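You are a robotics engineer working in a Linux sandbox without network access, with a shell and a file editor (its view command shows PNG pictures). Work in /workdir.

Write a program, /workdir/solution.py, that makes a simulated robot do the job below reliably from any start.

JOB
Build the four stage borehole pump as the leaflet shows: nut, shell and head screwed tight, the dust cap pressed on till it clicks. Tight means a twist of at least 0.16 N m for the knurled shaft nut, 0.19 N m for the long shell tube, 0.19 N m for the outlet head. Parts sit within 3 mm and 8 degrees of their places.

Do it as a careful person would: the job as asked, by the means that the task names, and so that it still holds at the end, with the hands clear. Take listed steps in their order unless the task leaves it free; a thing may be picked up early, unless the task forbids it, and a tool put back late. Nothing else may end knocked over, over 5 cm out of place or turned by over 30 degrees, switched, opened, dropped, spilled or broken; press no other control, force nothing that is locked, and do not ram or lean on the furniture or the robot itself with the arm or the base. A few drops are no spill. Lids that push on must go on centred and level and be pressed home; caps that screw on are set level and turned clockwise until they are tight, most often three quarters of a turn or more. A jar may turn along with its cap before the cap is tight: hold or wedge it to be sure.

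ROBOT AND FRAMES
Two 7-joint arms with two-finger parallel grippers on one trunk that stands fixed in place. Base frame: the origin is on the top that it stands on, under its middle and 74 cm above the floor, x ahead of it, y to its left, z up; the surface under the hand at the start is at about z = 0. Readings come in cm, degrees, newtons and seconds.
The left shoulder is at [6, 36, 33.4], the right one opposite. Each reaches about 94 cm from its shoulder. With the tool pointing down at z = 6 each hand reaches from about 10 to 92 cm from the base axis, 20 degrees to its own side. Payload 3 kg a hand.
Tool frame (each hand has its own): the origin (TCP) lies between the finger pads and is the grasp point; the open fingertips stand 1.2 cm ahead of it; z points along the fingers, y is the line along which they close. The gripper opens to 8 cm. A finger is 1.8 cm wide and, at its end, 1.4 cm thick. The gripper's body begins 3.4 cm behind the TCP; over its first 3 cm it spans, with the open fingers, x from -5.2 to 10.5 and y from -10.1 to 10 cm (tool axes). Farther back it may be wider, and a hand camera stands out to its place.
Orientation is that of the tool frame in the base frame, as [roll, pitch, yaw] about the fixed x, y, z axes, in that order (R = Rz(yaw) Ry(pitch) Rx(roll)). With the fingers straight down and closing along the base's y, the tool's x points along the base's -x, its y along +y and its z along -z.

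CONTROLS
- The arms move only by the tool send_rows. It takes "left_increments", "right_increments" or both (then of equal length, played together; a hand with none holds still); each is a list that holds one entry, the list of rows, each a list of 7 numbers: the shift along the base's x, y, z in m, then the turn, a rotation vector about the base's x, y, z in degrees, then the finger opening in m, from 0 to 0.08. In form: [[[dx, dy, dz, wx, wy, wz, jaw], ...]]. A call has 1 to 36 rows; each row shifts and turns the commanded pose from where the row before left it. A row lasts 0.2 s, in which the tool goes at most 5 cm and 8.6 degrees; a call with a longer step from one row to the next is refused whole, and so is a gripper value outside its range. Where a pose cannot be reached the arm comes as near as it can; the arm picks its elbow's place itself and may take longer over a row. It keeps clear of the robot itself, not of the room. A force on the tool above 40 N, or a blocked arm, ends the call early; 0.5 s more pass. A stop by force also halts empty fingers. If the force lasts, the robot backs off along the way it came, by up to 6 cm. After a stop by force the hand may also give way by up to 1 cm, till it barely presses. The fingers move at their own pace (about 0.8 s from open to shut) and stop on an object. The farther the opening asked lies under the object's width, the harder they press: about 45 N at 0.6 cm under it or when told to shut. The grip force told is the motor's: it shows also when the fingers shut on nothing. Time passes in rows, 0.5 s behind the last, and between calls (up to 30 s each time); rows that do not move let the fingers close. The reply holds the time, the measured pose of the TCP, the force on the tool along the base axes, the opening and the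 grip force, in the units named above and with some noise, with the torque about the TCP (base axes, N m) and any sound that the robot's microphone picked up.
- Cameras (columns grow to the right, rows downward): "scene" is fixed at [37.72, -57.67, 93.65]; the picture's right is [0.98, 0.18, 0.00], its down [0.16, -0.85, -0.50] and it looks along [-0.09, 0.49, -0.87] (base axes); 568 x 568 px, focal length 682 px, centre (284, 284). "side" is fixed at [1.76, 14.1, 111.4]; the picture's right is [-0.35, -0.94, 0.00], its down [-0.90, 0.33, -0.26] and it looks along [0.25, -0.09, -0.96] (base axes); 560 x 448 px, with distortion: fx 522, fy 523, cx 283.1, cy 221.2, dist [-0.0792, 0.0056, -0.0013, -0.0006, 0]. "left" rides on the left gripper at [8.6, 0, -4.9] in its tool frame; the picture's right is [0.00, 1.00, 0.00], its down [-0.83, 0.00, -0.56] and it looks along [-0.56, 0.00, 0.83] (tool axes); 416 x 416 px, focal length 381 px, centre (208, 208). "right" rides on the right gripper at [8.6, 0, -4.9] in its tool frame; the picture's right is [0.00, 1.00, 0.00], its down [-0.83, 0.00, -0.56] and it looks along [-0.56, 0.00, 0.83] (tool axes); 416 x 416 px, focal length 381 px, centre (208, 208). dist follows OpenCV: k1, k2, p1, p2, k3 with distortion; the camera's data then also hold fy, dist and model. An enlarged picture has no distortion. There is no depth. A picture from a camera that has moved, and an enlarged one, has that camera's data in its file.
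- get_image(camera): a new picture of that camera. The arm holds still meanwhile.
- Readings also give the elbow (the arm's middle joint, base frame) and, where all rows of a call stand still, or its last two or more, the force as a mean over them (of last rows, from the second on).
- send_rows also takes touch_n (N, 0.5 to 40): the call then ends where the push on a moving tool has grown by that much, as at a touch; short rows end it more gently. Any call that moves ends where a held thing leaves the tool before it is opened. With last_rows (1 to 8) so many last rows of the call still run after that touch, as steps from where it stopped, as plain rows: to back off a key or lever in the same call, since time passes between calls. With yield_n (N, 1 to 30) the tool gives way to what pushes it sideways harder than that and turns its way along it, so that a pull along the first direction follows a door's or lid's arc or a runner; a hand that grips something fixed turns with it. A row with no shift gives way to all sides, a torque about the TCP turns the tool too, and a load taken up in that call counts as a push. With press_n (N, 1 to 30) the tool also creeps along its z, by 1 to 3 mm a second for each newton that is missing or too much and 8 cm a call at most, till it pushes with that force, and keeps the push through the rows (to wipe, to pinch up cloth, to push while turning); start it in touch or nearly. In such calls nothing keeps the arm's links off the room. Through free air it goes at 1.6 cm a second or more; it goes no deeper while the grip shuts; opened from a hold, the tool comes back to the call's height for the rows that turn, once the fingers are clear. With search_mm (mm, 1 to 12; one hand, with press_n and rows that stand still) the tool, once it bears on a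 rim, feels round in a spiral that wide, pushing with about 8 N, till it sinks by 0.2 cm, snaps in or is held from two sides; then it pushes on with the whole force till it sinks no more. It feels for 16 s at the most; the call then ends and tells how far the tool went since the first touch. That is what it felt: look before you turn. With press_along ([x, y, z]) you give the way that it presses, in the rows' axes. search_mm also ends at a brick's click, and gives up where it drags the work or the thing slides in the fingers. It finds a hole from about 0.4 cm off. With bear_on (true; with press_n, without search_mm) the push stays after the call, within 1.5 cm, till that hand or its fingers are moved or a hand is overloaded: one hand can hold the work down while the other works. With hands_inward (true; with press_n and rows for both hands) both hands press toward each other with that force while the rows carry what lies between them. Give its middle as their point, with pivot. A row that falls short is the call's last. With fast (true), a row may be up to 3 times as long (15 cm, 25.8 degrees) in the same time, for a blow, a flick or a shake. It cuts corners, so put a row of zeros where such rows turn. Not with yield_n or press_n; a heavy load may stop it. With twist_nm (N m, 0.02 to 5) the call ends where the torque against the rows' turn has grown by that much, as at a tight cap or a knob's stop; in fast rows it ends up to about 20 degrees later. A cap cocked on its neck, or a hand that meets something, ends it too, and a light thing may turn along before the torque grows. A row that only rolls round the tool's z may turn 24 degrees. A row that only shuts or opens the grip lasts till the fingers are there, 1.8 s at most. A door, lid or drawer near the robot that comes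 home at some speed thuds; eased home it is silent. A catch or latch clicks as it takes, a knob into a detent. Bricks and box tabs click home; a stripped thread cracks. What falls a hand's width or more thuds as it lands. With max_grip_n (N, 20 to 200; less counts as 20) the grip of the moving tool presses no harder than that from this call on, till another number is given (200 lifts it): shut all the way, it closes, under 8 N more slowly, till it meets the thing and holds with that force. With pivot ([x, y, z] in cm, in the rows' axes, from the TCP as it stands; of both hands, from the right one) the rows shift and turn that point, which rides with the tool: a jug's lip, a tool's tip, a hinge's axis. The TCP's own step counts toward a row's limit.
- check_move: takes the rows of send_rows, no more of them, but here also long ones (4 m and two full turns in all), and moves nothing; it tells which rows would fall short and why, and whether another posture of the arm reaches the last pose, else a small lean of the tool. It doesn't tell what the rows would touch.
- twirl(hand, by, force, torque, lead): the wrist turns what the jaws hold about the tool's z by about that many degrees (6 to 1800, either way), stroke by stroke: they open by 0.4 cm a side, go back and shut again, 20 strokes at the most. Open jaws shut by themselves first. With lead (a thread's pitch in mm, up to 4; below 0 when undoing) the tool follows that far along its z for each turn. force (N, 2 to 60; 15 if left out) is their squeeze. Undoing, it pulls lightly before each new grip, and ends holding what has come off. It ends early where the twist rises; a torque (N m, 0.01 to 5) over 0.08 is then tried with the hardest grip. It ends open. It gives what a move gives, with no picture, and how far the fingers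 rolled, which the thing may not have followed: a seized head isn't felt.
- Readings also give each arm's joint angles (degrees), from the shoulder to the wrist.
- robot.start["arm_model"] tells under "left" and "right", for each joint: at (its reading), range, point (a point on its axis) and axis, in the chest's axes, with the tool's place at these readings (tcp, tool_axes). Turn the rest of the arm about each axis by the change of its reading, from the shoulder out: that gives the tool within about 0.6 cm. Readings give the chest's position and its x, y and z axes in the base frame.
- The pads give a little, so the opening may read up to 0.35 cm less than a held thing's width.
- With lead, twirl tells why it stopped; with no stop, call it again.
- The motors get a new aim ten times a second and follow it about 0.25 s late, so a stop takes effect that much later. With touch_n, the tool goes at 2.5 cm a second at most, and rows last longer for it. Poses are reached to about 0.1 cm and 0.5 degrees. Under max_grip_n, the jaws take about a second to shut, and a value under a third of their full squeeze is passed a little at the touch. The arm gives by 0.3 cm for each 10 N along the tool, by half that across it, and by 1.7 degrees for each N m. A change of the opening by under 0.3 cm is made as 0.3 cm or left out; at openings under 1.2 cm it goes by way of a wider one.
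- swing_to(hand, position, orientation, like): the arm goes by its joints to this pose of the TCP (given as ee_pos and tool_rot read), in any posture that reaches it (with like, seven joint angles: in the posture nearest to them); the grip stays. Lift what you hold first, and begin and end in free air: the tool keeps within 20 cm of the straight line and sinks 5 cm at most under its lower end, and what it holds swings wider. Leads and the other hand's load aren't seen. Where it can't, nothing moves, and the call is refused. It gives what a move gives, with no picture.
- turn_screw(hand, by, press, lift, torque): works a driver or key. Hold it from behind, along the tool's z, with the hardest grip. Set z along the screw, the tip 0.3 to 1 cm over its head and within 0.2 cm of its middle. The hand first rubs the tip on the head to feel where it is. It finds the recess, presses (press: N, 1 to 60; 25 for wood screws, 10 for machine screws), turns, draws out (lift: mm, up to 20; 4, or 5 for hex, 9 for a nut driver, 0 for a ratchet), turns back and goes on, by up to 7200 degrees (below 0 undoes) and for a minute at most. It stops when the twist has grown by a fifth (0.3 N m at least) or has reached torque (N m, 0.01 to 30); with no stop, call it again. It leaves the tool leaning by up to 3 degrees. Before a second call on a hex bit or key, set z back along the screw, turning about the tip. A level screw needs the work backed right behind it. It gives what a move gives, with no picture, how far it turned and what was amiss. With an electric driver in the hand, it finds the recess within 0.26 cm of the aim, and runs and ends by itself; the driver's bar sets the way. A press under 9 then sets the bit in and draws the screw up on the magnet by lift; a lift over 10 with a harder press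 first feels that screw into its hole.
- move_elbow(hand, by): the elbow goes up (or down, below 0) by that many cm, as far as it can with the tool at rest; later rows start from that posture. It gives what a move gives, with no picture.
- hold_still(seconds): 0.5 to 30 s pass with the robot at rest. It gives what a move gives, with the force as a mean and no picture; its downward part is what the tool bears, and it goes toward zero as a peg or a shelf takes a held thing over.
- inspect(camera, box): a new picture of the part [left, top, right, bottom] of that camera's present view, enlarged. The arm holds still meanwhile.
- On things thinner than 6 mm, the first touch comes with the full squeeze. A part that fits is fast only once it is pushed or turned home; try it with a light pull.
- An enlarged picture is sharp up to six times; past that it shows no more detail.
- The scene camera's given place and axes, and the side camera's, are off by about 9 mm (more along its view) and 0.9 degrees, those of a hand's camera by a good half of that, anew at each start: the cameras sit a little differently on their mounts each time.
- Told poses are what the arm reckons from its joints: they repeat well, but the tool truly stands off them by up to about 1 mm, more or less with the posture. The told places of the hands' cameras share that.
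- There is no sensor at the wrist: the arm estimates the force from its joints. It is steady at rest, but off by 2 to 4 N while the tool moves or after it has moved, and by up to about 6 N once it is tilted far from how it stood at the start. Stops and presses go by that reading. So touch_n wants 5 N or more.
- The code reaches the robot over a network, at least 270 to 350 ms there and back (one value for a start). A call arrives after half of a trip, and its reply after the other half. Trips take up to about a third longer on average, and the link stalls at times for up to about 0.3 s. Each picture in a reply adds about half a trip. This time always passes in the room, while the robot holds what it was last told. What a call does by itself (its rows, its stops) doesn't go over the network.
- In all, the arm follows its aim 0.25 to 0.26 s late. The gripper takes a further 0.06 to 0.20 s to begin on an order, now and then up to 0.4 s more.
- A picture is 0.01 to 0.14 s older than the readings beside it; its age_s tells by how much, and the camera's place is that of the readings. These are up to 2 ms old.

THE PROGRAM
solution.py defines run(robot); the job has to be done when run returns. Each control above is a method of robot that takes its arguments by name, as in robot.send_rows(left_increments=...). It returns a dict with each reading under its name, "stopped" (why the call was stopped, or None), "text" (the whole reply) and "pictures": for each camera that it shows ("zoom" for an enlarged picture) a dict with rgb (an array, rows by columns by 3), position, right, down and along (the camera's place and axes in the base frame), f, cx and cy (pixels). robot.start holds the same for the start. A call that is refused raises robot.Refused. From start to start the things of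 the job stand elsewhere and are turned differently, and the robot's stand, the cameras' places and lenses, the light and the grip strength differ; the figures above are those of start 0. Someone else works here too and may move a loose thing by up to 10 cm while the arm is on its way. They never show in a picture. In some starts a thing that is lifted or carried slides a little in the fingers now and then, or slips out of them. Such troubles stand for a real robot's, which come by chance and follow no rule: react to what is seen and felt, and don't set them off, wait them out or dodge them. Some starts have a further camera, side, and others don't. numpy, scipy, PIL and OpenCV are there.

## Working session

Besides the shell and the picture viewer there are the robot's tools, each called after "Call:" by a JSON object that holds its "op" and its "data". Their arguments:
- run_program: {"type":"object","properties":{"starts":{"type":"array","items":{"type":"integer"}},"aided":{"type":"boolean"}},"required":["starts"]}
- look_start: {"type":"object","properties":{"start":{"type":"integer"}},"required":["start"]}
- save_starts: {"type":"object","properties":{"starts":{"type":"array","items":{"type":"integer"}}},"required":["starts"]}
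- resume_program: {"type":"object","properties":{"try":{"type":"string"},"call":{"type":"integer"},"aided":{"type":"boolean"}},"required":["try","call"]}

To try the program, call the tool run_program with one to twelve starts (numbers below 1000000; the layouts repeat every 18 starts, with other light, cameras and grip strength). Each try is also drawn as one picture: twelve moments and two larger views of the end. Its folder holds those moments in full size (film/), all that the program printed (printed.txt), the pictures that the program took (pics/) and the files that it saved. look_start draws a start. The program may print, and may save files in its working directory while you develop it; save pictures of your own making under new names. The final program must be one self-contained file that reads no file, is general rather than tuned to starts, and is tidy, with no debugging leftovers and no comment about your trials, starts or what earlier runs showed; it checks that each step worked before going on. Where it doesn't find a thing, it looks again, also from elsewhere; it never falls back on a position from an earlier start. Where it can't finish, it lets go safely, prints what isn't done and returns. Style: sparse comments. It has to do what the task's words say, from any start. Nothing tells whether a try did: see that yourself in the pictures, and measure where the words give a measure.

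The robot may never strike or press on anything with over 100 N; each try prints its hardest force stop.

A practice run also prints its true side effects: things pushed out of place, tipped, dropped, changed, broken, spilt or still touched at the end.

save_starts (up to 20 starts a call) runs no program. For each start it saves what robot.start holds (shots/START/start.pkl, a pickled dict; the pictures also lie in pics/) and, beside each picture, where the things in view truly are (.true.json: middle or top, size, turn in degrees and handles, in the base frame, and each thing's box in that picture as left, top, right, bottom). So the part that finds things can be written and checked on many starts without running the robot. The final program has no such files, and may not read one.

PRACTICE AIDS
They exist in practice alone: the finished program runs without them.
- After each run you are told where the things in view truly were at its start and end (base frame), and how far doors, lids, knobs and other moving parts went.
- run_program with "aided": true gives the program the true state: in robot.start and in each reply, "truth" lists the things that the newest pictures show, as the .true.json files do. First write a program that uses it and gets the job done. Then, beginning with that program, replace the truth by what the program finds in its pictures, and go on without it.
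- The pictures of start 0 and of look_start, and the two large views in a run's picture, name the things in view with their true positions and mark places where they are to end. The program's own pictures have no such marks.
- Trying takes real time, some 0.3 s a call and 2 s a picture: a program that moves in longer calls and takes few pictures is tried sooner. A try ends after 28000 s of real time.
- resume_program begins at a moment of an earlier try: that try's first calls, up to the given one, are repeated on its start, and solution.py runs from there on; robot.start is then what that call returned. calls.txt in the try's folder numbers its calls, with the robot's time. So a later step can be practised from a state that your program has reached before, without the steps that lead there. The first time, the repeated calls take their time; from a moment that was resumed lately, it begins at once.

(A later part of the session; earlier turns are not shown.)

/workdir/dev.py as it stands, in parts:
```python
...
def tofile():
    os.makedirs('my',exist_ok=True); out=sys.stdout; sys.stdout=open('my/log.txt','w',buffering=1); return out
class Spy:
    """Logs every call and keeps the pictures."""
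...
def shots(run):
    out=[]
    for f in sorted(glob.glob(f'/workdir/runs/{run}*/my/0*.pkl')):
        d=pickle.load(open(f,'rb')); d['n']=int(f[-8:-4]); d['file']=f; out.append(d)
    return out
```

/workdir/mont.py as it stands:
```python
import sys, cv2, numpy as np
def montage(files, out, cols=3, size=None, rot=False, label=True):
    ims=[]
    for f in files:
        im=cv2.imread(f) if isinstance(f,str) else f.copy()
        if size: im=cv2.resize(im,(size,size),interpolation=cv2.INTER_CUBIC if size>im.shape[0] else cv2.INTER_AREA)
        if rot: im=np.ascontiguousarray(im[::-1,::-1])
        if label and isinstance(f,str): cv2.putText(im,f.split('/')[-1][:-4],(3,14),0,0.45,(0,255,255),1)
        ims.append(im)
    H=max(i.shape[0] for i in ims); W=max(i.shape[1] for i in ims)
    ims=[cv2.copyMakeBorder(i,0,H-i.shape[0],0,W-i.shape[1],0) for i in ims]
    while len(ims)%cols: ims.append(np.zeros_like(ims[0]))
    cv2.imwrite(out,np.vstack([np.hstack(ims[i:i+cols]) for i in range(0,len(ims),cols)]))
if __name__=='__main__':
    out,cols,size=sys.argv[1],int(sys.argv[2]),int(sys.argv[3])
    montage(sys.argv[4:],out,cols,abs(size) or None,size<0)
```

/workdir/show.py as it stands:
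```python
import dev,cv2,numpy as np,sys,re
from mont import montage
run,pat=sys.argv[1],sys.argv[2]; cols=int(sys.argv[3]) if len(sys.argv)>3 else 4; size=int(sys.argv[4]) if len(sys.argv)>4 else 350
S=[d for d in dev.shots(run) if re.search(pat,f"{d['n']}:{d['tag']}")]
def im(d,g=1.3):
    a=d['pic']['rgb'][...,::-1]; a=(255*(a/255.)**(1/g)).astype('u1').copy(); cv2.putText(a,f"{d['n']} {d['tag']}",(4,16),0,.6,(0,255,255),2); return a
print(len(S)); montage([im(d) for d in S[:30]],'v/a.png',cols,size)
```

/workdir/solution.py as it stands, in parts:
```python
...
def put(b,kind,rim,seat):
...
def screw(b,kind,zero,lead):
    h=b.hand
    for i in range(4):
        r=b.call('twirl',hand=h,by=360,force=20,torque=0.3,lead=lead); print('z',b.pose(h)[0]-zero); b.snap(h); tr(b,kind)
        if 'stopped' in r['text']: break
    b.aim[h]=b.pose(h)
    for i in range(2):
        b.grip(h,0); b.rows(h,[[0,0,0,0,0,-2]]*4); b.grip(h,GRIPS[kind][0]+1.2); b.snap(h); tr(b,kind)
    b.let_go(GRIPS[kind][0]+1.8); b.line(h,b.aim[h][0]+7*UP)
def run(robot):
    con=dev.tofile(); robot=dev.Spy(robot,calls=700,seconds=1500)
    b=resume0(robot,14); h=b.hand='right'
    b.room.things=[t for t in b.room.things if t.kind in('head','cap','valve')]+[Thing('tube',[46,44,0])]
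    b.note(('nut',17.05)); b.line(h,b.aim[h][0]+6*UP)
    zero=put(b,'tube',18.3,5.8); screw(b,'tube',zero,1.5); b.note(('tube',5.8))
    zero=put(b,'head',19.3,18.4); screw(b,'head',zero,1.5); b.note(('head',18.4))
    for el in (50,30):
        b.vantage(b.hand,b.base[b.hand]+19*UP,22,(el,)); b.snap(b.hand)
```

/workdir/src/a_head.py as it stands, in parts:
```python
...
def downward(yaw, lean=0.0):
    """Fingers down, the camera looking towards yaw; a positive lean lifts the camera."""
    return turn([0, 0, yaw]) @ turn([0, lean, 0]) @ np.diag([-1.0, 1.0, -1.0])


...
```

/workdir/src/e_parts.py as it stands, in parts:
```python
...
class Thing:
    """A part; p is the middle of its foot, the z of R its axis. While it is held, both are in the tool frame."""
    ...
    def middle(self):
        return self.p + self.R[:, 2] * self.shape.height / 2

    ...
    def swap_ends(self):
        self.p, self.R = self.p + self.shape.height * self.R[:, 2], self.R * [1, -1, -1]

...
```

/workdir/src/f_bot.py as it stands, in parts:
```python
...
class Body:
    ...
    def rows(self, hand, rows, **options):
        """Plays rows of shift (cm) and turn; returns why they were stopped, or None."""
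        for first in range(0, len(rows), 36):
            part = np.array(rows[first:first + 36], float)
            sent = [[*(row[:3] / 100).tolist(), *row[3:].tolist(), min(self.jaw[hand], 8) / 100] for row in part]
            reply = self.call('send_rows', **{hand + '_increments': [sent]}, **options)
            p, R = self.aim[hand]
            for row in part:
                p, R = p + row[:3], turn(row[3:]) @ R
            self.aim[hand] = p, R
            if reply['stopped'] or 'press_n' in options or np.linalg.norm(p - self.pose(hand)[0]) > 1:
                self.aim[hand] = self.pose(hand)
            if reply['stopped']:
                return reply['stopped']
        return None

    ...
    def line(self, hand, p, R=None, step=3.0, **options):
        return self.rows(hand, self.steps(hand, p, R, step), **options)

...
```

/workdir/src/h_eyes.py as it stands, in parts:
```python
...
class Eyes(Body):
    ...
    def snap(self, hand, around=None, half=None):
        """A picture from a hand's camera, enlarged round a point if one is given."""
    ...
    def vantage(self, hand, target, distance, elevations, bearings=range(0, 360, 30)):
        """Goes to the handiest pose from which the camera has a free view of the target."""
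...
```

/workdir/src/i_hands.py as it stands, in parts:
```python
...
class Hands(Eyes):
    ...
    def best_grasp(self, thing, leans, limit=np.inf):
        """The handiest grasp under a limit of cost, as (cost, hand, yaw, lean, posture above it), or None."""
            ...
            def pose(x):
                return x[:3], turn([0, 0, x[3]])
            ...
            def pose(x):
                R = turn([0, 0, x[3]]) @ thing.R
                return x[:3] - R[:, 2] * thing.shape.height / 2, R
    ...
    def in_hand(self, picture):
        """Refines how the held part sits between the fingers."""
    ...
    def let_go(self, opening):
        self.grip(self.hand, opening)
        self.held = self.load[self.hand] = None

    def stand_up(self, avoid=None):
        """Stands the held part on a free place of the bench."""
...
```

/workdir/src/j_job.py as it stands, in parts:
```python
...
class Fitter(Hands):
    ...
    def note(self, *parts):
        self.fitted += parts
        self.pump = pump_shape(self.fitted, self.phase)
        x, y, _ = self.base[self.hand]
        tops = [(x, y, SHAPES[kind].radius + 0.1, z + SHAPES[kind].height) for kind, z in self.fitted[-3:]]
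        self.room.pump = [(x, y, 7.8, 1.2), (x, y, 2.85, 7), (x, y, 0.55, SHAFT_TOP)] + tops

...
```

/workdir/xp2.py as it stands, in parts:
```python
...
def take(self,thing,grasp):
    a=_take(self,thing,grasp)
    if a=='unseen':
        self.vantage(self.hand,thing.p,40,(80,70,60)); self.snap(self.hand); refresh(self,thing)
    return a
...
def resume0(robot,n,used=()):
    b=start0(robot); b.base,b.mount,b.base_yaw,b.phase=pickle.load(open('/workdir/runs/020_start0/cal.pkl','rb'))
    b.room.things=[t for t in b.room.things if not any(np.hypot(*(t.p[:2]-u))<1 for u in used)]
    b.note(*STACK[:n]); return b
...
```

```bash
cd /workdir; grep -v "get_image\|hold_still" runs/025_start0/my/log.txt | cut -c1-220 | sed 's/send_rows//; s/d\[0.0, 0.0, 0.0\]//; s/w\[-*0.0, -*0.0, -*0.0\]//'
```

```text
  [1] 1145.8  r n3 d[0.0, 0.0, 6.0]  j3.6  -> [38.47, 3.99, 24.35] [-179.5, -0.4, -90.4] F[1.6, -1.9, -2.1] Tz0.34 w3.58 0.0
== tube [46. 44.  0.] 0.51 ('left', 330, 0) [ -0. -11. -11. 153.  -4.  38. -39.]
  [2] 1149.2 swing_to r dq 1  -> [36.09, -61.3, 41.56] [179.8, 0.0, 140.0] F[0.1, -2.0, -2.0] Tz0.4 w3.58 0.0
  [3] 1150.4  l n1   j7.3  -> [44.61, 35.99, 57.96] [177.6, 6.6, 159.9] F[-2.0, -0.3, -0.9] Tz-0.2 w7.32 0.0
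  [4] 1152.8 swing_to l dq 2  -> [45.97, 43.99, 19.99] [179.8, 0.0, 150.0] F[-0.8, 0.9, 0.2] Tz0.05 w7.32 0.0
  [6] inspect left tube
located tube [45.87 43.87 -0.02 -1.81] 0.65
  [7] check every row is in reach
  [8] 1158.8  l n7 d[-0.14, -0.12, -6.55]  j7.3 {'touch_n': 9} -> [45.84, 43.9, 13.38] [179.8, 0.0, 150.1] F[-1.5, 0.5, 0.3] Tz0.34 w7.32 0.1
  [9] 1160.5  l n4 d[0.0, 0.0, -1.5]  j7.3 {'touch_n': 9} -> [45.88, 43.88, 11.88] [179.8, -0.1, 150.0] F[-0.4, 0.3, -1.1] Tz0.1 w7.32 0.0
  [10] 1161.6  l n1 d[-0.02, 0.0, 0.05] w[-0.2, 0.0, 0.0] j7.3  -> [45.87, 43.9, 11.9] [-179.8, 0.3, 150.1] F[-0.7, -1.9, -1.9] Tz0.11 w7.32 0.0
  [11] 1162.7  l n1 d[-0.01, -0.02, 0.04] w[0.3, 0.1, -0.1] j7.3  -> [45.77, 43.86, 12.03] [179.8, 0.0, 150.0] F[1.2, 1.3, 0.3] Tz-0.2 w7.32 0.0
  [12] 1163.8  l n1 d[0.07, 0.02, -0.07] w[-0.1, 0.1, -0.0] j7.3  -> [45.88, 43.88, 11.89] [179.8, -0.1, 150.0] F[-1.0, 1.3, 1.3] Tz-0.06 w7.32 0.0
  [13] 1165.8  l n1   j0.0 {'max_grip_n': 200} -> [45.89, 43.89, 11.88] [-179.9, -0.3, 150.0] F[-0.9, 2.5, -0.5] Tz-0.14 w5.39 44.1
  [14] 1167.3  l n3 d[0.0, 0.0, 1.5]  j0.0  -> [45.87, 43.87, 13.38] [-179.9, -0.3, 150.1] F[-1.1, 1.4, -4.3] Tz-0.32 w5.39 44.8
  [15] 1169.2  l n5 d[0.11, 0.12, 6.53]  j0.0  -> [45.97, 43.98, 19.98] [-179.9, -0.3, 150.0] F[-1.9, -1.1, -3.9] Tz-0.28 w5.39 45.1
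  [16] 1172.0 swing_to l dq 1  -> [38.46, 3.94, 33.28] [-180.0, -0.1, 99.9] F[-0.2, 0.9, -2.6] Tz0.05 w5.39 44.9
   loose [ 0.03 -0.01 -0.17 -0.08 -0.24  0.  ] 0.68
in hand tube [ 0.03 -0.01 -0.17 -0.08 -0.24  0.  ] 0.68
pump [ 0.03  0.05 -0.  ] 0.58
  [19] 1175.4  l n1 d[0.06, -0.01, -2.73] w[0.2, 0.1, -0.0] j0.0  -> [38.55, 3.96, 30.53] [-179.9, -0.2, 100.0] F[-2.3, 1.0, -1.0] Tz0.0 w5.39 45.0
  [20] 1176.5  l n1 d[-0.01, -0.0, 0.04]  j0.0  -> [38.54, 3.96, 30.53] [-179.9, -0.3, 100.0] F[-3.4, 1.5, -1.9] Tz0.07 w5.39 44.9
  [21] 1177.6  l n1 d[-0.0, -0.0, 0.04]  j0.0  -> [38.53, 3.99, 30.66] [-179.9, -0.3, 100.0] F[-2.3, 1.0, -3.2] Tz-0.04 w5.39 45.1
  [22] 1178.7  l n1 d[0.0, -0.03, -0.06]  j0.0  -> [38.54, 3.96, 30.55] [-179.9, -0.3, 100.0] F[-2.5, -0.1, -4.9] Tz-0.03 w5.39 45.4
  [23] 1186.8  l n36 d[0.0, 0.0, -7.13]  j0.0 {'touch_n': 6} -> [38.57, 3.93, 23.37] [-179.9, -0.3, 100.0] F[-1.4, -0.8, -2.2] Tz0.14 w5.38 45.0
  [24] 1193.2  l n32 d[0.0, 0.0, -6.34]  j0.0 {'touch_n': 6} -> [38.51, 3.98, 18.25] [-179.9, -0.3, 100.0] F[-0.9, -1.5, -2.5] Tz0.07 w5.38 44.4
      >> stopped in row 27 (left hand): the force on the tool changed by as much as was asked; the commanded pose now lies on the row's line, as far along as the tool got
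reached 6.470756961925563
    TRUE long shell tube [38.5, 4.0, 13.1] -49.0 180 [6.4, 19.8]
  [27] 1224.5 twirl l  {'by': 360, 'force': 20, 'torque': 0.3, 'lead': 1.5} -> [38.49, 3.98, 18.08] [179.7, -0.5, 99.7] F[-0.5, 0.7, 1.0] Tz0.06 w6.88 0.0
      >> fingers rolled: 360.0
      >> strokes: 4
z [-0.05  0.02  6.3 ]
    TRUE long shell tube [38.5, 4.0, 12.9] -49.0 180 [6.2, 19.6]
  [30] 1256.1 twirl l  {'by': 360, 'force': 20, 'torque': 0.3, 'lead': 1.5} -> [38.5, 4.07, 17.96] [179.6, -1.2, 99.6] F[-2.0, 1.2, -0.2] Tz-0.02 w6.86 0.0
      >> fingers rolled: 360.0
      >> strokes: 4
z [-0.04  0.11  6.18]
    TRUE long shell tube [38.5, 4.0, 12.8] -49.0 180 [6.1, 19.5]
  [33] 1297.0 twirl l  {'by': 360, 'force': 20, 'torque': 0.3, 'lead': 1.5} -> [38.52, 3.95, 17.85] [-180.0, -0.9, 102.1] F[-1.4, 0.7, 0.5] Tz0.09 w6.85 0.1
      >> fingers rolled: 332.0
      >> strokes: 5
      >> stopped: the twist at the wrist rose to the torque asked for
z [-0.02 -0.01  6.07]
  [36] 1301.0  l n1   j0.0  -> [38.52, 3.95, 17.86] [-180.0, -0.9, 102.1] F[-1.5, 1.0, 0.5] Tz0.15 w5.36 44.9
  [37] 1302.7  l n4  w[0.0, 0.0, -8.0] j0.0  -> [38.52, 3.96, 17.86] [-180.0, -0.9, 96.8] F[-2.2, 0.3, -1.5] Tz1.86 w5.33 43.6
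  [38] 1304.0  l n1   j6.7  -> [38.51, 3.96, 17.86] [180.0, -0.9, 93.8] F[-1.1, -0.1, -1.3] Tz0.09 w6.62 0.0
  [41] 1308.0  l n1   j0.0  -> [38.51, 3.96, 17.86] [180.0, -0.9, 93.8] F[-1.1, -0.2, -1.4] Tz0.1 w5.38 45.1
  [42] 1309.7  l n4  w[0.0, 0.0, -8.0] j0.0  -> [38.51, 3.95, 17.9] [180.0, -1.0, 89.2] F[-2.6, -2.6, -1.8] Tz1.8 w5.42 45.7
  [43] 1311.0  l n1   j6.7  -> [38.51, 3.95, 17.9] [-180.0, -1.0, 85.7] F[-1.5, 0.2, -0.1] Tz0.09 w6.73 0.1
  [46] 1314.3  l n1   j7.3  -> [38.51, 3.95, 17.9] [-180.0, -1.0, 85.7] F[-1.5, 0.2, -0.2] Tz0.1 w7.33 0.1
  [47] 1315.7  l n3 d[0.0, 0.0, 7.0]  j7.3  -> [38.44, 3.98, 24.82] [-180.0, -1.0, 85.7] F[0.5, 1.9, -1.7] Tz-0.08 w7.33 0.1
== head [26.8 -8.9  0. ] 0.53 ('left', 280, 0) [ 82.  15. -16. 138.   9.  28. -21.]
  [48] 1317.6  l n1   j6.3  -> [38.49, 3.98, 24.9] [-180.0, -1.0, 85.7] F[-0.9, 2.0, -1.9] Tz-0.12 w6.34 0.1
  [49] 1320.8 swing_to l dq 3  -> [26.77, -8.87, 19.16] [-179.9, -0.2, 100.0] F[-0.4, 0.8, 0.0] Tz0.12 w6.34 0.0
  [50] 1322.2  l n3 d[0.0, -0.0, -8.0]  j6.3  -> [26.8, -8.9, 11.11] [-179.8, -0.2, 99.9] F[0.0, 0.0, -0.6] Tz0.01 w6.34 0.1
  [52] inspect left head
located head [26.84 -8.91  0.04 -1.21] 0.54
  [53] check every row is in reach
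  [54] 1328.2  l n7 d[0.03, 0.02, -6.52]  j6.3 {'touch_n': 9} -> [26.81, -8.9, 4.67] [-179.9, -0.1, 99.9] F[-0.6, 0.3, -1.4] Tz0.21 w6.34 0.2
  [55] 1329.8  l n4 d[-0.0, -0.0, -1.5]  j6.3 {'touch_n': 9} -> [26.79, -8.91, 3.13] [-179.8, -0.1, 99.9] F[0.1, -0.1, 0.8] Tz-0.03 w6.34 0.0
  [56] 1331.1  l n1 d[0.03, 0.02, 0.04] w[-0.1, -0.2, 0.1] j6.3  -> [26.79, -8.9, 3.14] [-179.9, -0.1, 99.9] F[0.0, 0.0, 0.6] Tz-0.03 w6.34 0.0
  [57] 1332.2  l n1 d[0.03, 0.01, 0.03] w[-0.1, -0.1, 0.1] j6.3  -> [26.87, -8.86, 3.2] [179.6, 0.3, 99.9] F[-1.9, 0.3, 0.1] Tz-0.05 w6.34 0.1
  [58] 1333.3  l n1 d[-0.03, -0.02, -0.01] w[0.2, 0.4, 0.1] j6.3  -> [26.87, -8.89, 3.2] [-179.8, -0.1, 100.4] F[-1.4, 1.9, -1.1] Tz-0.12 w6.34 0.1
  [59] 1335.4  l n1   j0.0 {'max_grip_n': 200} -> [26.82, -8.88, 3.2] [-180.0, -0.1, 100.3] F[-1.6, 2.2, -1.4] Tz-0.09 w4.2 44.9
  [60] 1336.8  l n3 d[0.0, 0.0, 1.5]  j0.0  -> [26.83, -8.84, 4.7] [-179.9, -0.1, 100.3] F[-0.7, 0.0, -5.4] Tz0.03 w4.2 45.1
  [61] 1338.7  l n5 d[-0.05, -0.03, 6.46]  j0.0  -> [26.78, -8.96, 11.24] [-179.8, -0.1, 100.3] F[0.2, 1.7, -6.3] Tz0.0 w4.2 44.8
  [62] 1341.5 swing_to l dq 0  -> [38.49, 3.94, 33.49] [-179.9, -0.1, 139.9] F[-0.4, -0.1, -5.5] Tz-0.06 w4.2 45.5
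  [63] 1343.1  l n3 d[0.0, -0.0, -8.0]  j0.0  -> [38.5, 3.96, 25.46] [-179.9, -0.1, 139.9] F[-2.2, 3.4, -4.2] Tz0.13 w4.2 45.1
   loose [-0.01 -0.02 -0.1   0.04 -0.26 -1.88] 0.63
in hand head [-0.06 -0.02 -0.02 -0.01  0.59 -0.02] 0.63
pump [-0.01  0.01  0.  ] 0.62
  [66] 1346.7  l n1 d[-0.04, 0.08, -2.55] w[-0.4, -0.4, -0.0] j0.0  -> [38.43, 4.04, 22.9] [-180.0, 0.6, 139.9] F[0.0, 1.4, -4.0] Tz-0.03 w4.2 45.4
  [67] 1347.8  l n1 d[0.0, 0.01, 0.04] w[0.0, 0.0, 0.1] j0.0  -> [38.42, 4.09, 22.99] [-180.0, 0.6, 139.9] F[-0.1, 0.8, -5.1] Tz-0.14 w4.2 45.5
  [68] 1348.9  l n1 d[0.01, -0.03, -0.03] w[0.0, 0.0, 0.1] j0.0  -> [38.42, 4.09, 22.97] [-180.0, 0.6, 139.9] F[0.0, 0.8, -5.3] Tz-0.14 w4.2 45.0
  [69] 1351.8  l n10 d[0.0, 0.0, -1.92]  j0.0 {'touch_n': 6} -> [38.44, 4.02, 21.72] [-180.0, 0.5, 139.9] F[0.4, 0.6, -4.5] Tz0.26 w4.2 45.0
      >> stopped in row 10 (left hand): the force on the tool changed by as much as was asked; the commanded pose now lies on the row's line, as far along as the tool got
reached 18.565556284576417
    TRUE outlet head [38.4, 4.0, 20.6] 80.0 0 [18.5, 22.8]
  [72] 1374.5 twirl l  {'by': 360, 'force': 20, 'torque': 0.3, 'lead': 1.5} -> [38.44, 4.03, 21.81] [179.5, -0.6, -40.0] F[-1.8, 2.3, 0.2] Tz0.03 w6.4 0.0
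      >> fingers rolled: 360.0
      >> strokes: 3
z [ 0.   -0.02 18.66]
    TRUE outlet head [38.4, 4.0, 20.6] 82.0 0 [18.5, 22.7]
  [75] 1407.5 twirl l  {'by': 360, 'force': 20, 'torque': 0.3, 'lead': 1.5} -> [38.47, 4.01, 21.79] [179.8, -0.2, -40.5] F[-1.5, 0.7, -0.2] Tz-0.03 w6.4 0.1
      >> fingers rolled: 360.0
      >> strokes: 3
z [ 0.03 -0.04 18.64]
    TRUE outlet head [38.5, 4.0, 20.6] 81.0 0 [18.5, 22.7]
  [78] 1440.4 twirl l  {'by': 360, 'force': 20, 'torque': 0.3, 'lead': 1.5} -> [38.44, 4.02, 21.85] [180.0, 0.0, -40.6] F[-0.2, 1.4, -1.3] Tz-0.02 w6.4 0.0
      >> fingers rolled: 360.0
      >> strokes: 3
z [ 0.   -0.03 18.7 ]
    TRUE outlet head [38.5, 4.0, 20.6] 81.0 0 [18.5, 22.7]
  [81] 1473.2 twirl l  {'by': 360, 'force': 20, 'torque': 0.3, 'lead': 1.5} -> [38.55, 3.92, 21.86] [180.0, -0.1, -40.8] F[-1.4, 2.2, -1.9] Tz0.0 w6.4 0.0
      >> fingers rolled: 360.0
      >> strokes: 3
z [ 0.11 -0.13 18.71]
    TRUE outlet head [38.5, 4.0, 20.6] 81.0 0 [18.5, 22.7]
  [84] 1477.2  l n1   j0.0  -> [38.55, 3.95, 21.86] [180.0, -0.1, -40.8] F[-0.5, 2.1, -1.8] Tz0.01 w4.2 45.2
  [85] 1478.9  l n4  w[0.0, 0.0, -8.0] j0.0  -> [38.54, 3.98, 21.86] [-180.0, -0.1, -48.5] F[-0.1, 1.0, -1.6] Tz-0.05 w4.2 44.9
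  [86] 1480.4  l n1   j5.7  -> [38.54, 3.98, 21.86] [-180.0, -0.1, -48.5] F[0.1, 0.5, -1.8] Tz0.01 w5.7 0.1
    TRUE outlet head [38.5, 4.0, 20.6] 73.0 0 [18.5, 22.7]
  [89] 1484.3  l n1   j0.0  -> [38.54, 3.98, 21.86] [-180.0, -0.1, -48.5] F[-0.2, 0.6, -1.7] Tz0.03 w4.2 44.7
  [90] 1486.0  l n4  w[0.0, 0.0, -8.0] j0.0  -> [38.53, 4.0, 21.86] [180.0, -0.1, -56.6] F[-2.9, 1.6, 0.7] Tz0.09 w4.2 44.9
  [91] 1487.3  l n1   j5.7  -> [38.53, 4.0, 21.86] [180.0, -0.1, -56.6] F[-2.6, 1.2, 0.6] Tz0.08 w5.7 0.1
    TRUE outlet head [38.5, 4.0, 20.6] 65.0 0 [18.5, 22.7]
  [94] 1490.6  l n1   j6.3  -> [38.53, 4.0, 21.85] [180.0, -0.1, -56.6] F[-2.7, 1.2, 0.7] Tz0.08 w6.3 0.0
  [95] 1492.1  l n3 d[0.0, 0.0, 7.0]  j6.3  -> [38.51, 3.99, 28.87] [180.0, -0.2, -56.5] F[-0.5, 2.3, -1.2] Tz-0.12 w6.3 0.0
  [96] 1493.9  l n4 d[4.33, -2.5, 2.98] w[4.2, 4.4, 26.8] j6.3  -> [42.91, 1.47, 31.86] [-179.8, 6.1, -29.6] F[-1.9, 0.1, -1.0] Tz0.03 w6.3 0.1
  [99] 1497.8 swing_to l dq 2  -> [43.12, -3.97, 29.35] [179.8, 25.9, -60.2] F[-2.3, 1.7, 0.2] Tz-0.01 w6.3 0.1
```

```bash
cd /workdir; ls runs/00[2-4]_start0/pics | head -60; ls keep pics; python3 show.py 005 "tube_" 3 620; cp v/a.png v/b.png; python3 show.py 025 "." 6 300
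```

```text
runs/002_start0/pics:
000_left.json
000_left.png
000_right.json
000_right.png
000_scene.json
000_scene.png
000_side.json
000_side.png
004_left.json
004_left.png
005_zoom.json
005_zoom.png
006_zoom.json
006_zoom.png
007_zoom.json
007_zoom.png
008_zoom.json
008_zoom.png
009_zoom.json
009_zoom.png
010_zoom.json
010_zoom.png
011_zoom.json
011_zoom.png
012_zoom.json
012_zoom.png
014_zoom.json
014_zoom.png
016_left.json
016_left.png
017_zoom.json
017_zoom.png

runs/003_start0/pics:
000_left.json
000_left.png
000_right.json
000_right.png
000_scene.json
000_scene.png
000_side.json
000_side.png
011_left.json
011_left.png
012_zoom.json
012_zoom.png
013_zoom.json
013_zoom.png
016_left.json
016_left.png
017_zoom.json
017_zoom.png
018_zoom.json
018_zoom.png
020_left.json
020_left.png
021_zoom.json
021_zoom.png
022_zoom.json
keep:

pics:
3
19
```

View /workdir/v/b.png

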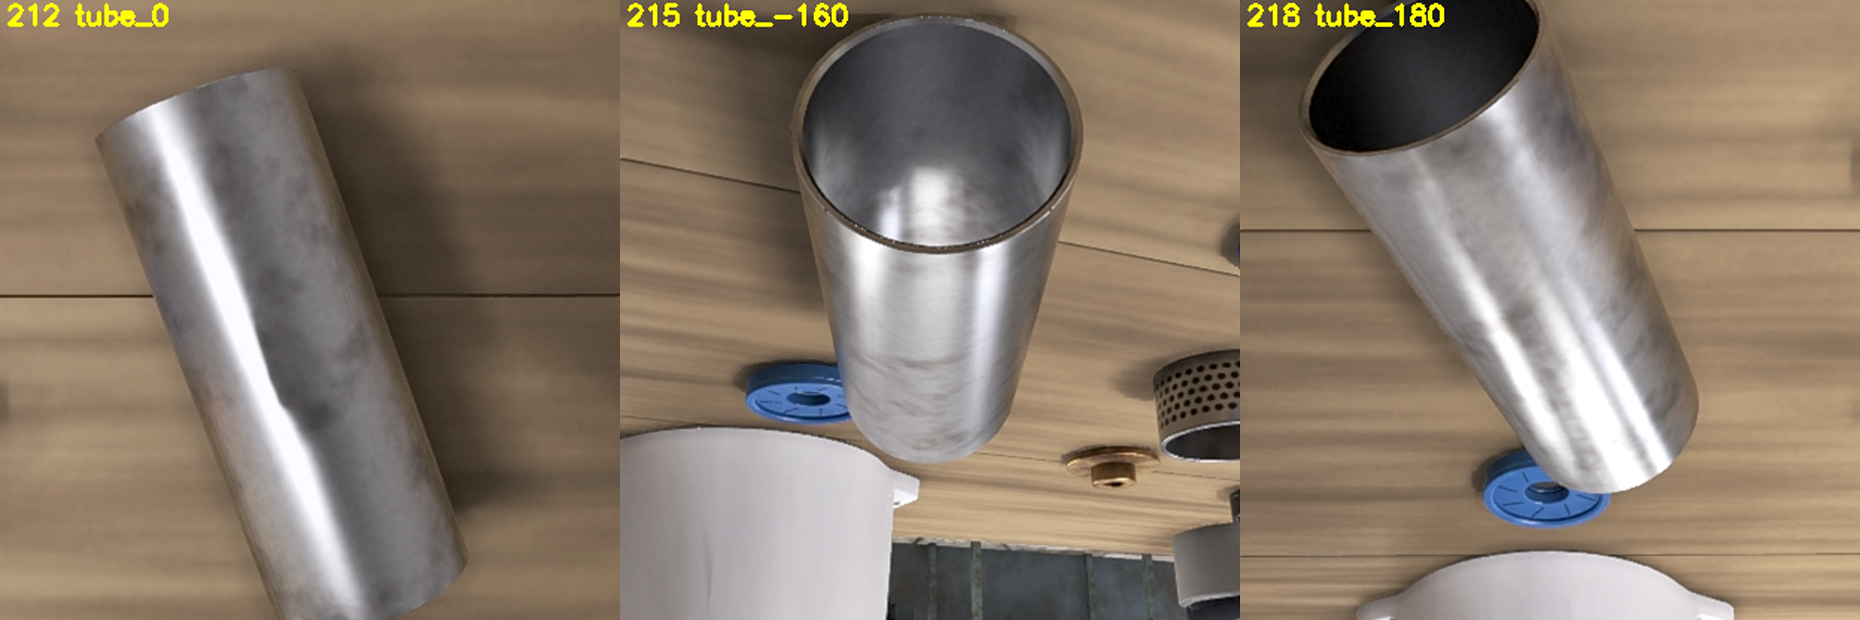

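View /workdir/v/a.png

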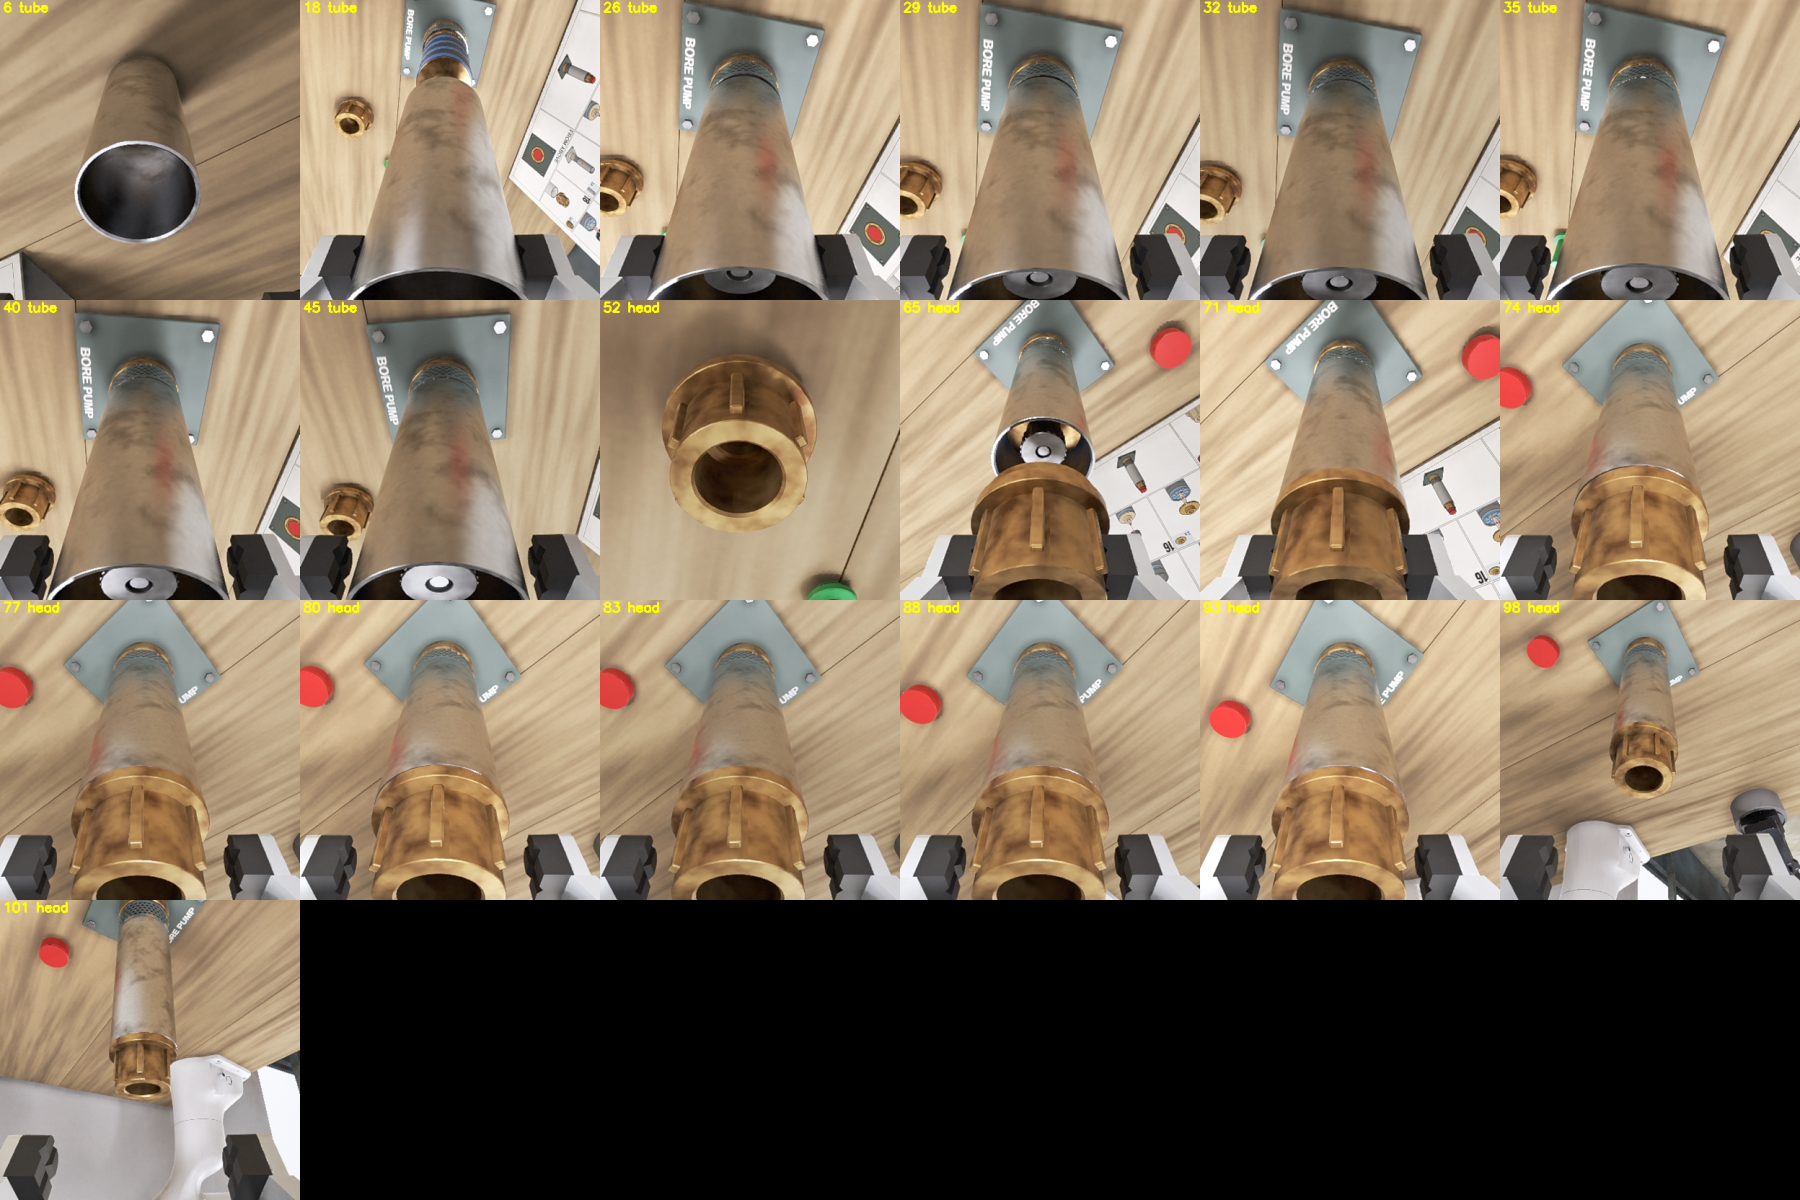

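```bash
cd /workdir; python3 mont.py v/a.png 4 400 runs/002_start0/pics/0{05,06,07,08,09,10,11,12}_zoom.png
```

```text
(no output)
```

View /workdir/v/a.png

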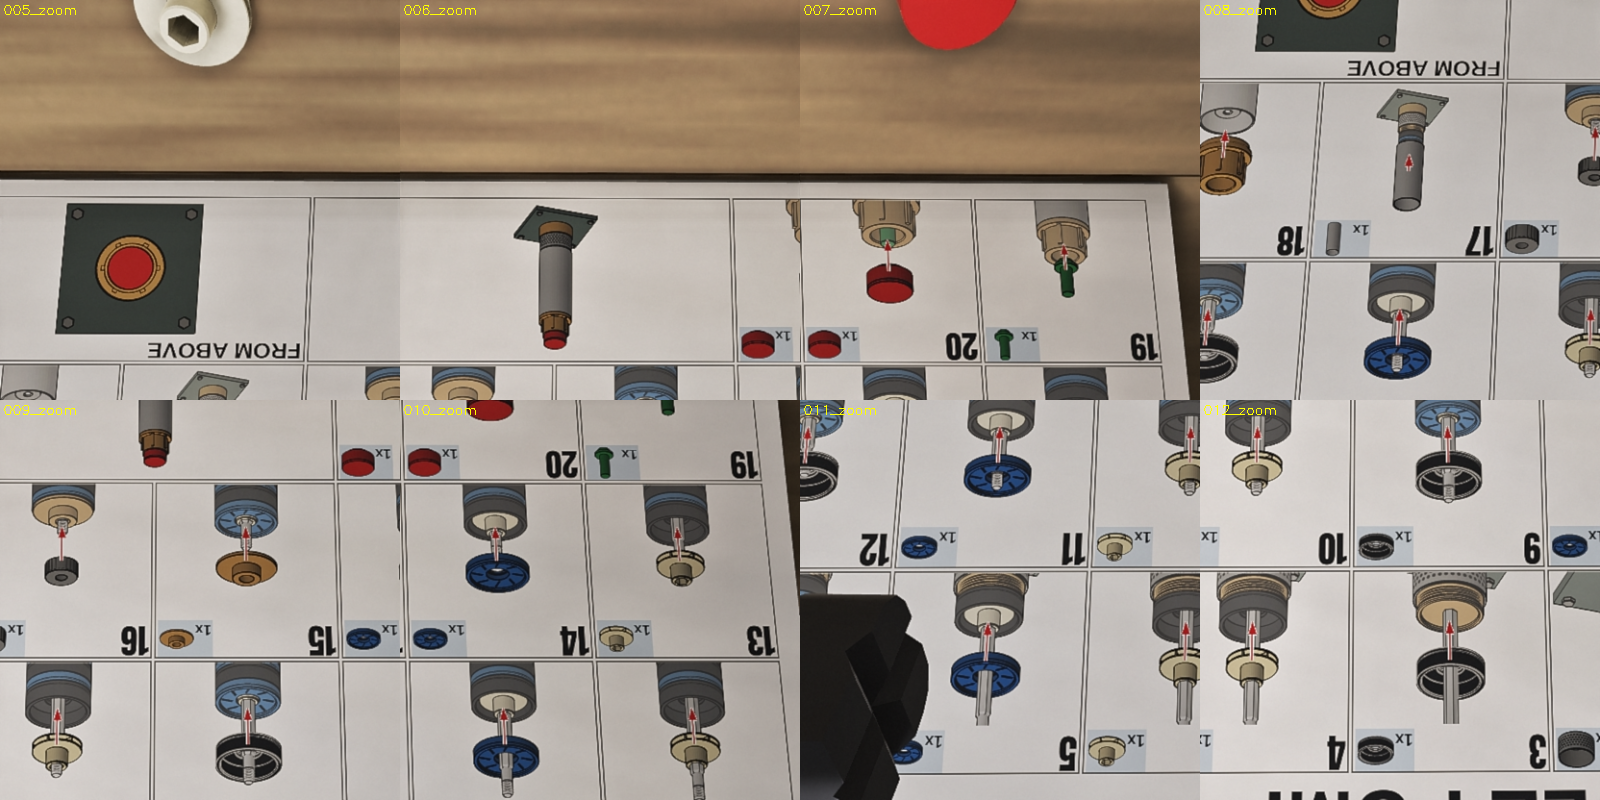

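```bash
cd /workdir; python3 - <<'E'
import sys; sys.path.insert(0,'.')
import dev,glob,pickle
for s in range(6):
    seen=set()
    for d in dev.shots(f'015_start{s}'):
        for t in d['truth'] or []:
            if t['name'] not in seen and t['name'] in('long shell tube','outlet head','leaflet','pump base','dust cap') or 'base' in t['name'] and t['name'] not in seen:
                seen.add(t['name']); print(s,{k:v for k,v in t.items() if k!='box'})
for d in dev.shots('025'):
    if d['n'] in (6,98): print([t for t in d['truth'] if 'tube' in t['name'] or 'head' in t['name']])
E
grep -n "" runs/025_start0/calls.txt | sed -n '588,590p;606,614p'
```

```text
[{'name': 'long shell tube', 'centre': [45.9, 43.9, 6.7], 'size': [5.4, 5.4, 13.4], 'yaw': 0.0, 'tilt': 180, 'foot_top_z': [0.0, 13.4]}, {'name': 'outlet head', 'centre': [26.9, -8.9, 2.1], 'size': [5.4, 5.4, 4.2], 'yaw': 41.0, 'tilt': 0, 'foot_top_z': [0.0, 4.2]}]
[{'name': 'long shell tube', 'centre': [38.5, 4.0, 12.6], 'size': [5.4, 5.4, 13.4], 'yaw': -49.0, 'tilt': 180, 'foot_top_z': [5.9, 19.3]}, {'name': 'outlet head', 'centre': [38.5, 4.0, 20.6], 'size': [5.4, 5.4, 4.2], 'yaw': 65.0, 'tilt': 0, 'foot_top_z': [18.5, 22.7]}]
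588:588 1314.3 s send_rows
589:589 1315.7 s send_rows
590:590 1317.6 s send_rows
606:606 1344.5 s hold_still
607:607 1344.8 s get_image
608:608 1346.7 s send_rows
609:609 1347.8 s send_rows
610:610 1348.9 s send_rows
611:611 1351.8 s send_rows
612:612 1353.3 s hold_still
613:613 1353.6 s get_image
614:614 1374.5 s twirl
```

```bash
cd /workdir; python3 - <<'E'
s=open('solution.py').read()
s=s[:s.index('def run')]+'''def run(robot):
    con=dev.tofile(); robot=dev.Spy(robot,calls=700,seconds=1500)
    b=resume0(robot,14); h=b.hand='right'
    T=Thing('tube',[45.9,43.9,0]); b.room.things=[t for t in b.room.things if t.kind in('head','cap','valve')]+[T]
    b.note(('nut',17.05)); b.line(h,b.aim[h][0]+6*UP); robot.tag='flip'
    GRIPS['tube']=(5.48,10.5); g=b.best_grasp(T,{-45:0}); print(g); print(b.take(T,g)); GRIPS['tube']=(5.48,10.8); h=b.hand
    R=downward(10,45); p=np.array([44,36,2.74+.1]); p=p+UP*(2.76-(p+R@T.middle())[2]); print(p,R@T.R[:,2])
    b.go(h,p+6*UP,R); b.in_hand(b.snap(h)); b.line(h,p+UP); b.line(h,p-.5*UP,step=.2,touch_n=6); b.let_go(7.5); b.line(h,p+8*UP)
    T.p,T.R=p+R@T.p,R@T.R; b.room.things.append(T); T.swap_ends(); T.p[2]=2.74
    g=b.best_grasp(T,STEEP); print(g); print(b.take(T,g)); b.stand_up()
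    zero=put(b,'tube',18.3,5.8); screw(b,'tube',zero,1.5); b.note(('tube',5.9))
    zero=put(b,'head',19.3,18.4); screw(b,'head',zero,1.5); b.note(('head',18.5))
    for el in (50,30):
        b.vantage(b.hand,b.base[b.hand]+19*UP,22,(el,)); b.snap(b.hand)
'''
s=s.replace("[[0,0,0,0,0,-2]]*4","[[0,0,0,0,0,-1]]*3")
open('solution.py','w').write(s)
E
```

```text
(no output)
```

Call:
{"op": "resume_program", "data": {"try": "022_start0", "call": 542, "aided": true}}

```text
start 0: the program crashed; ended at 1169 s after 15 calls; force stops 0; side effects: bp shell is still touched; picture: runs/026_start0/film.png
truly, at the start (base frame, cm): strainer sleeve middle [25.7, 20.9, 1.4], turned -80.0 degrees; stage bowl middle [11.4, -8.1, 0.8], turned 74.0 degrees; stage impeller middle [47.3, -5.7, 0.9], turned 15.0 degrees; diffuser plate middle [19.4, 36.0, 0.5], turned 58.0 degrees; stage bowl middle [27.6, 3.3, 0.8], turned -58.0 degrees; stage impeller middle [37.9, -36.4, 0.9], turned -25.0 degrees; diffuser plate middle [36.2, 25.2, 0.5], turned 114.0 degrees; stage bowl middle [35.1, 14.2, 0.8], turned 64.0 degrees; stage impeller middle [27.2, -25.3, 0.9], turned 167.0 degrees; diffuser plate middle [3.7, -21.6, 0.5], turned -147.0 degrees; stage bowl middle [11.3, 6.8, 0.8], turned -146.0 degrees; stage impeller middle [35.0, -4.5, 0.9], turned -165.0 degrees; diffuser plate middle [41.3, -17.5, 0.5], turned -23.0 degrees; top bearing middle [14.0, 19.0, 0.7], turned 58.0 degrees; check valve middle [32.7, -17.5, 2.1], turned -96.0 degrees; knurled shaft nut middle [40.8, -8.4, 0.6], turned -108.0 degrees
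truly, at the end (base frame, cm): strainer sleeve middle [38.5, 4.0, 4.4], turned -68.0 degrees; stage bowl middle [38.6, 4.1, 9.8], turned 132.0 degrees; diffuser plate middle [38.5, 4.0, 15.2], turned 115.0 degrees; stage bowl middle [38.5, 4.0, 14.1], turned -38.0 degrees; diffuser plate middle [38.5, 4.0, 10.8], turned 94.0 degrees; stage bowl middle [38.5, 4.0, 7.6], turned 24.0 degrees; diffuser plate middle [38.5, 4.0, 13.0], turned -67.0 degrees; stage bowl middle [38.5, 4.0, 11.9], turned -176.0 degrees; diffuser plate middle [38.5, 4.1, 8.7], turned -14.0 degrees; top bearing middle [38.4, 4.0, 16.2], turned 118.0 degrees; check valve middle [32.7, -17.5, 2.1], turned -96.0 degrees; knurled shaft nut middle [38.5, 4.0, 17.7], turned -113.0 degrees; long shell tube middle [43.6, 39.9, 12.8], turned 0.0 degrees; outlet head middle [26.9, -8.9, 2.1], turned 41.0 degrees; dust cap middle [45.8, 14.8, 1.1], turned 10.0 degrees; leaflet middle [63.4, 4.0, 13.3], turned -90.0 degrees
Traceback (most recent call last):
  File "solution.py", line 28, in run
    b.go(h,p+6*UP,R); b.in_hand(b.snap(h)); b.line(h,p+UP); b.line(h,p-.5*UP,step=.2,touch_n=6); b.let_go(7.5); b.line(h,p+8*UP)
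    ~~~~^^^^^^^^^^^^
  File "/workdir/src/f_bot.py", line 222, in go
    raise Trouble(f'the {hand} hand cannot get to {np.round(p)}')
<run_path>.Trouble: the right hand cannot get to [44. 36.  9.]
```

```bash
cd /workdir; cat > lg.sh <<'E'
# compact log of a run
grep -v "get_image\|hold_still\|inspect\|check every" runs/$1*/my/log.txt | cut -c1-230 | sed 's/send_rows//; s/d\[0.0, 0.0, 0.0\]//; s/w\[-*0.0, -*0.0, -*0.0\]//; s/; the commanded pose.*//'
E
sh lg.sh 026 | grep -v "swing_to\| n1 d"
```

```text
  [1] 1145.8  r n3 d[0.0, 0.0, 6.0]  j3.6  -> [38.47, 3.99, 24.35] [-179.5, -0.4, -90.4] F[1.6, -1.9, -2.1] Tz0.34 w3.58 0.0
(np.float64(0.09780530962913939), 'right', 60, -45, array([68.17, 51.53, -5.82, 81.65,  0.51,  2.14,  5.92]))
  [2] 1148.0  r n1   j7.3  -> [38.47, 4.0, 24.33] [-179.5, -0.4, -90.3] F[1.6, -2.0, -2.0] Tz0.36 w7.28 0.1
  [4] 1152.5  r n3 d[1.06, 6.92, -3.0]  j7.3  -> [43.42, 39.55, 18.1] [179.9, 44.8, -120.1] F[3.2, -3.1, -2.4] Tz0.2 w7.28 0.1
located tube [45.84 43.89 -0.03  0.71] 0.57
  [8] 1158.4  r n7 d[2.31, 3.95, -4.6]  j7.3 {'touch_n': 9} -> [45.72, 43.44, 13.49] [179.9, 44.9, -120.1] F[2.0, -0.7, -1.1] Tz0.33 w7.28 0.0
  [9] 1160.1  r n4 d[0.0, -0.0, -1.5]  j7.3 {'touch_n': 9} -> [45.78, 43.55, 12.0] [179.9, 44.9, -120.1] F[2.2, -0.5, -0.5] Tz0.41 w7.28 0.0
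  [13] 1165.4  r n1   j0.0 {'max_grip_n': 200} -> [45.71, 43.55, 11.93] [-179.7, 45.3, -119.8] F[2.9, -1.0, -0.8] Tz0.22 w5.38 44.8
  [14] 1167.0  r n3 d[0.0, 0.0, 1.5]  j0.0  -> [45.67, 43.59, 13.41] [-179.7, 45.2, -119.8] F[1.8, -1.7, -5.2] Tz0.23 w5.38 45.2
  [15] 1169.0  r n5 d[-2.25, -3.99, 4.58]  j0.0  -> [43.38, 39.56, 17.97] [-179.6, 45.2, -119.8] F[3.2, -0.2, -4.7] Tz0.33 w5.38 45.1
None
[44.   36.    3.11] [ 0.98  0.17 -0.  ]
```

```bash
cd /workdir; python3 - <<'E'
s=open('solution.py').read()
s=s.replace("R=downward(10,45); p=np.array([44,36,2.74+.1])","R=downward(60,45); p=np.array([40,-24,2.74+.1])")
open('solution.py','w').write(s)
E
```

```text
(no output)
```

Call:
{"op": "resume_program", "data": {"try": "022_start0", "call": 542, "aided": true}}

```text
start 0: the program ran to its end; ended at 1567 s after 140 calls; force stops 0; side effects: none; picture: runs/027_start0/film.png
truly, at the start (base frame, cm): strainer sleeve middle [25.7, 20.9, 1.4], turned -80.0 degrees; stage bowl middle [11.4, -8.1, 0.8], turned 74.0 degrees; stage impeller middle [47.3, -5.7, 0.9], turned 15.0 degrees; diffuser plate middle [19.4, 36.0, 0.5], turned 58.0 degrees; stage bowl middle [27.6, 3.3, 0.8], turned -58.0 degrees; stage impeller middle [37.9, -36.4, 0.9], turned -25.0 degrees; diffuser plate middle [36.2, 25.2, 0.5], turned 114.0 degrees; stage bowl middle [35.1, 14.2, 0.8], turned 64.0 degrees; stage impeller middle [27.2, -25.3, 0.9], turned 167.0 degrees; diffuser plate middle [3.7, -21.6, 0.5], turned -147.0 degrees; stage bowl middle [11.3, 6.8, 0.8], turned -146.0 degrees; stage impeller middle [35.0, -4.5, 0.9], turned -165.0 degrees; diffuser plate middle [41.3, -17.5, 0.5], turned -23.0 degrees; top bearing middle [14.0, 19.0, 0.7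], turned 58.0 degrees; check valve middle [32.7, -17.5, 2.1], turned -96.0 degrees; knurled shaft nut middle [40.8, -8.4, 0.6], turned -108.0 degrees
truly, at the end (base frame, cm): strainer sleeve middle [38.5, 4.0, 4.4], turned -68.0 degrees; stage bowl middle [38.5, 4.0, 9.8], turned 132.0 degrees; stage bowl middle [38.5, 4.0, 7.6], turned 24.0 degrees; top bearing middle [38.5, 4.0, 16.2], turned 118.0 degrees; check valve middle [32.7, -17.5, 2.1], turned -96.0 degrees; long shell tube middle [38.5, 4.0, 12.6], turned -90.0 degrees; outlet head middle [38.5, 4.0, 20.6], turned 11.0 degrees; dust cap middle [45.8, 14.8, 1.1], turned 10.0 degrees; leaflet middle [63.4, 4.0, 13.3], turned -90.0 degrees
```

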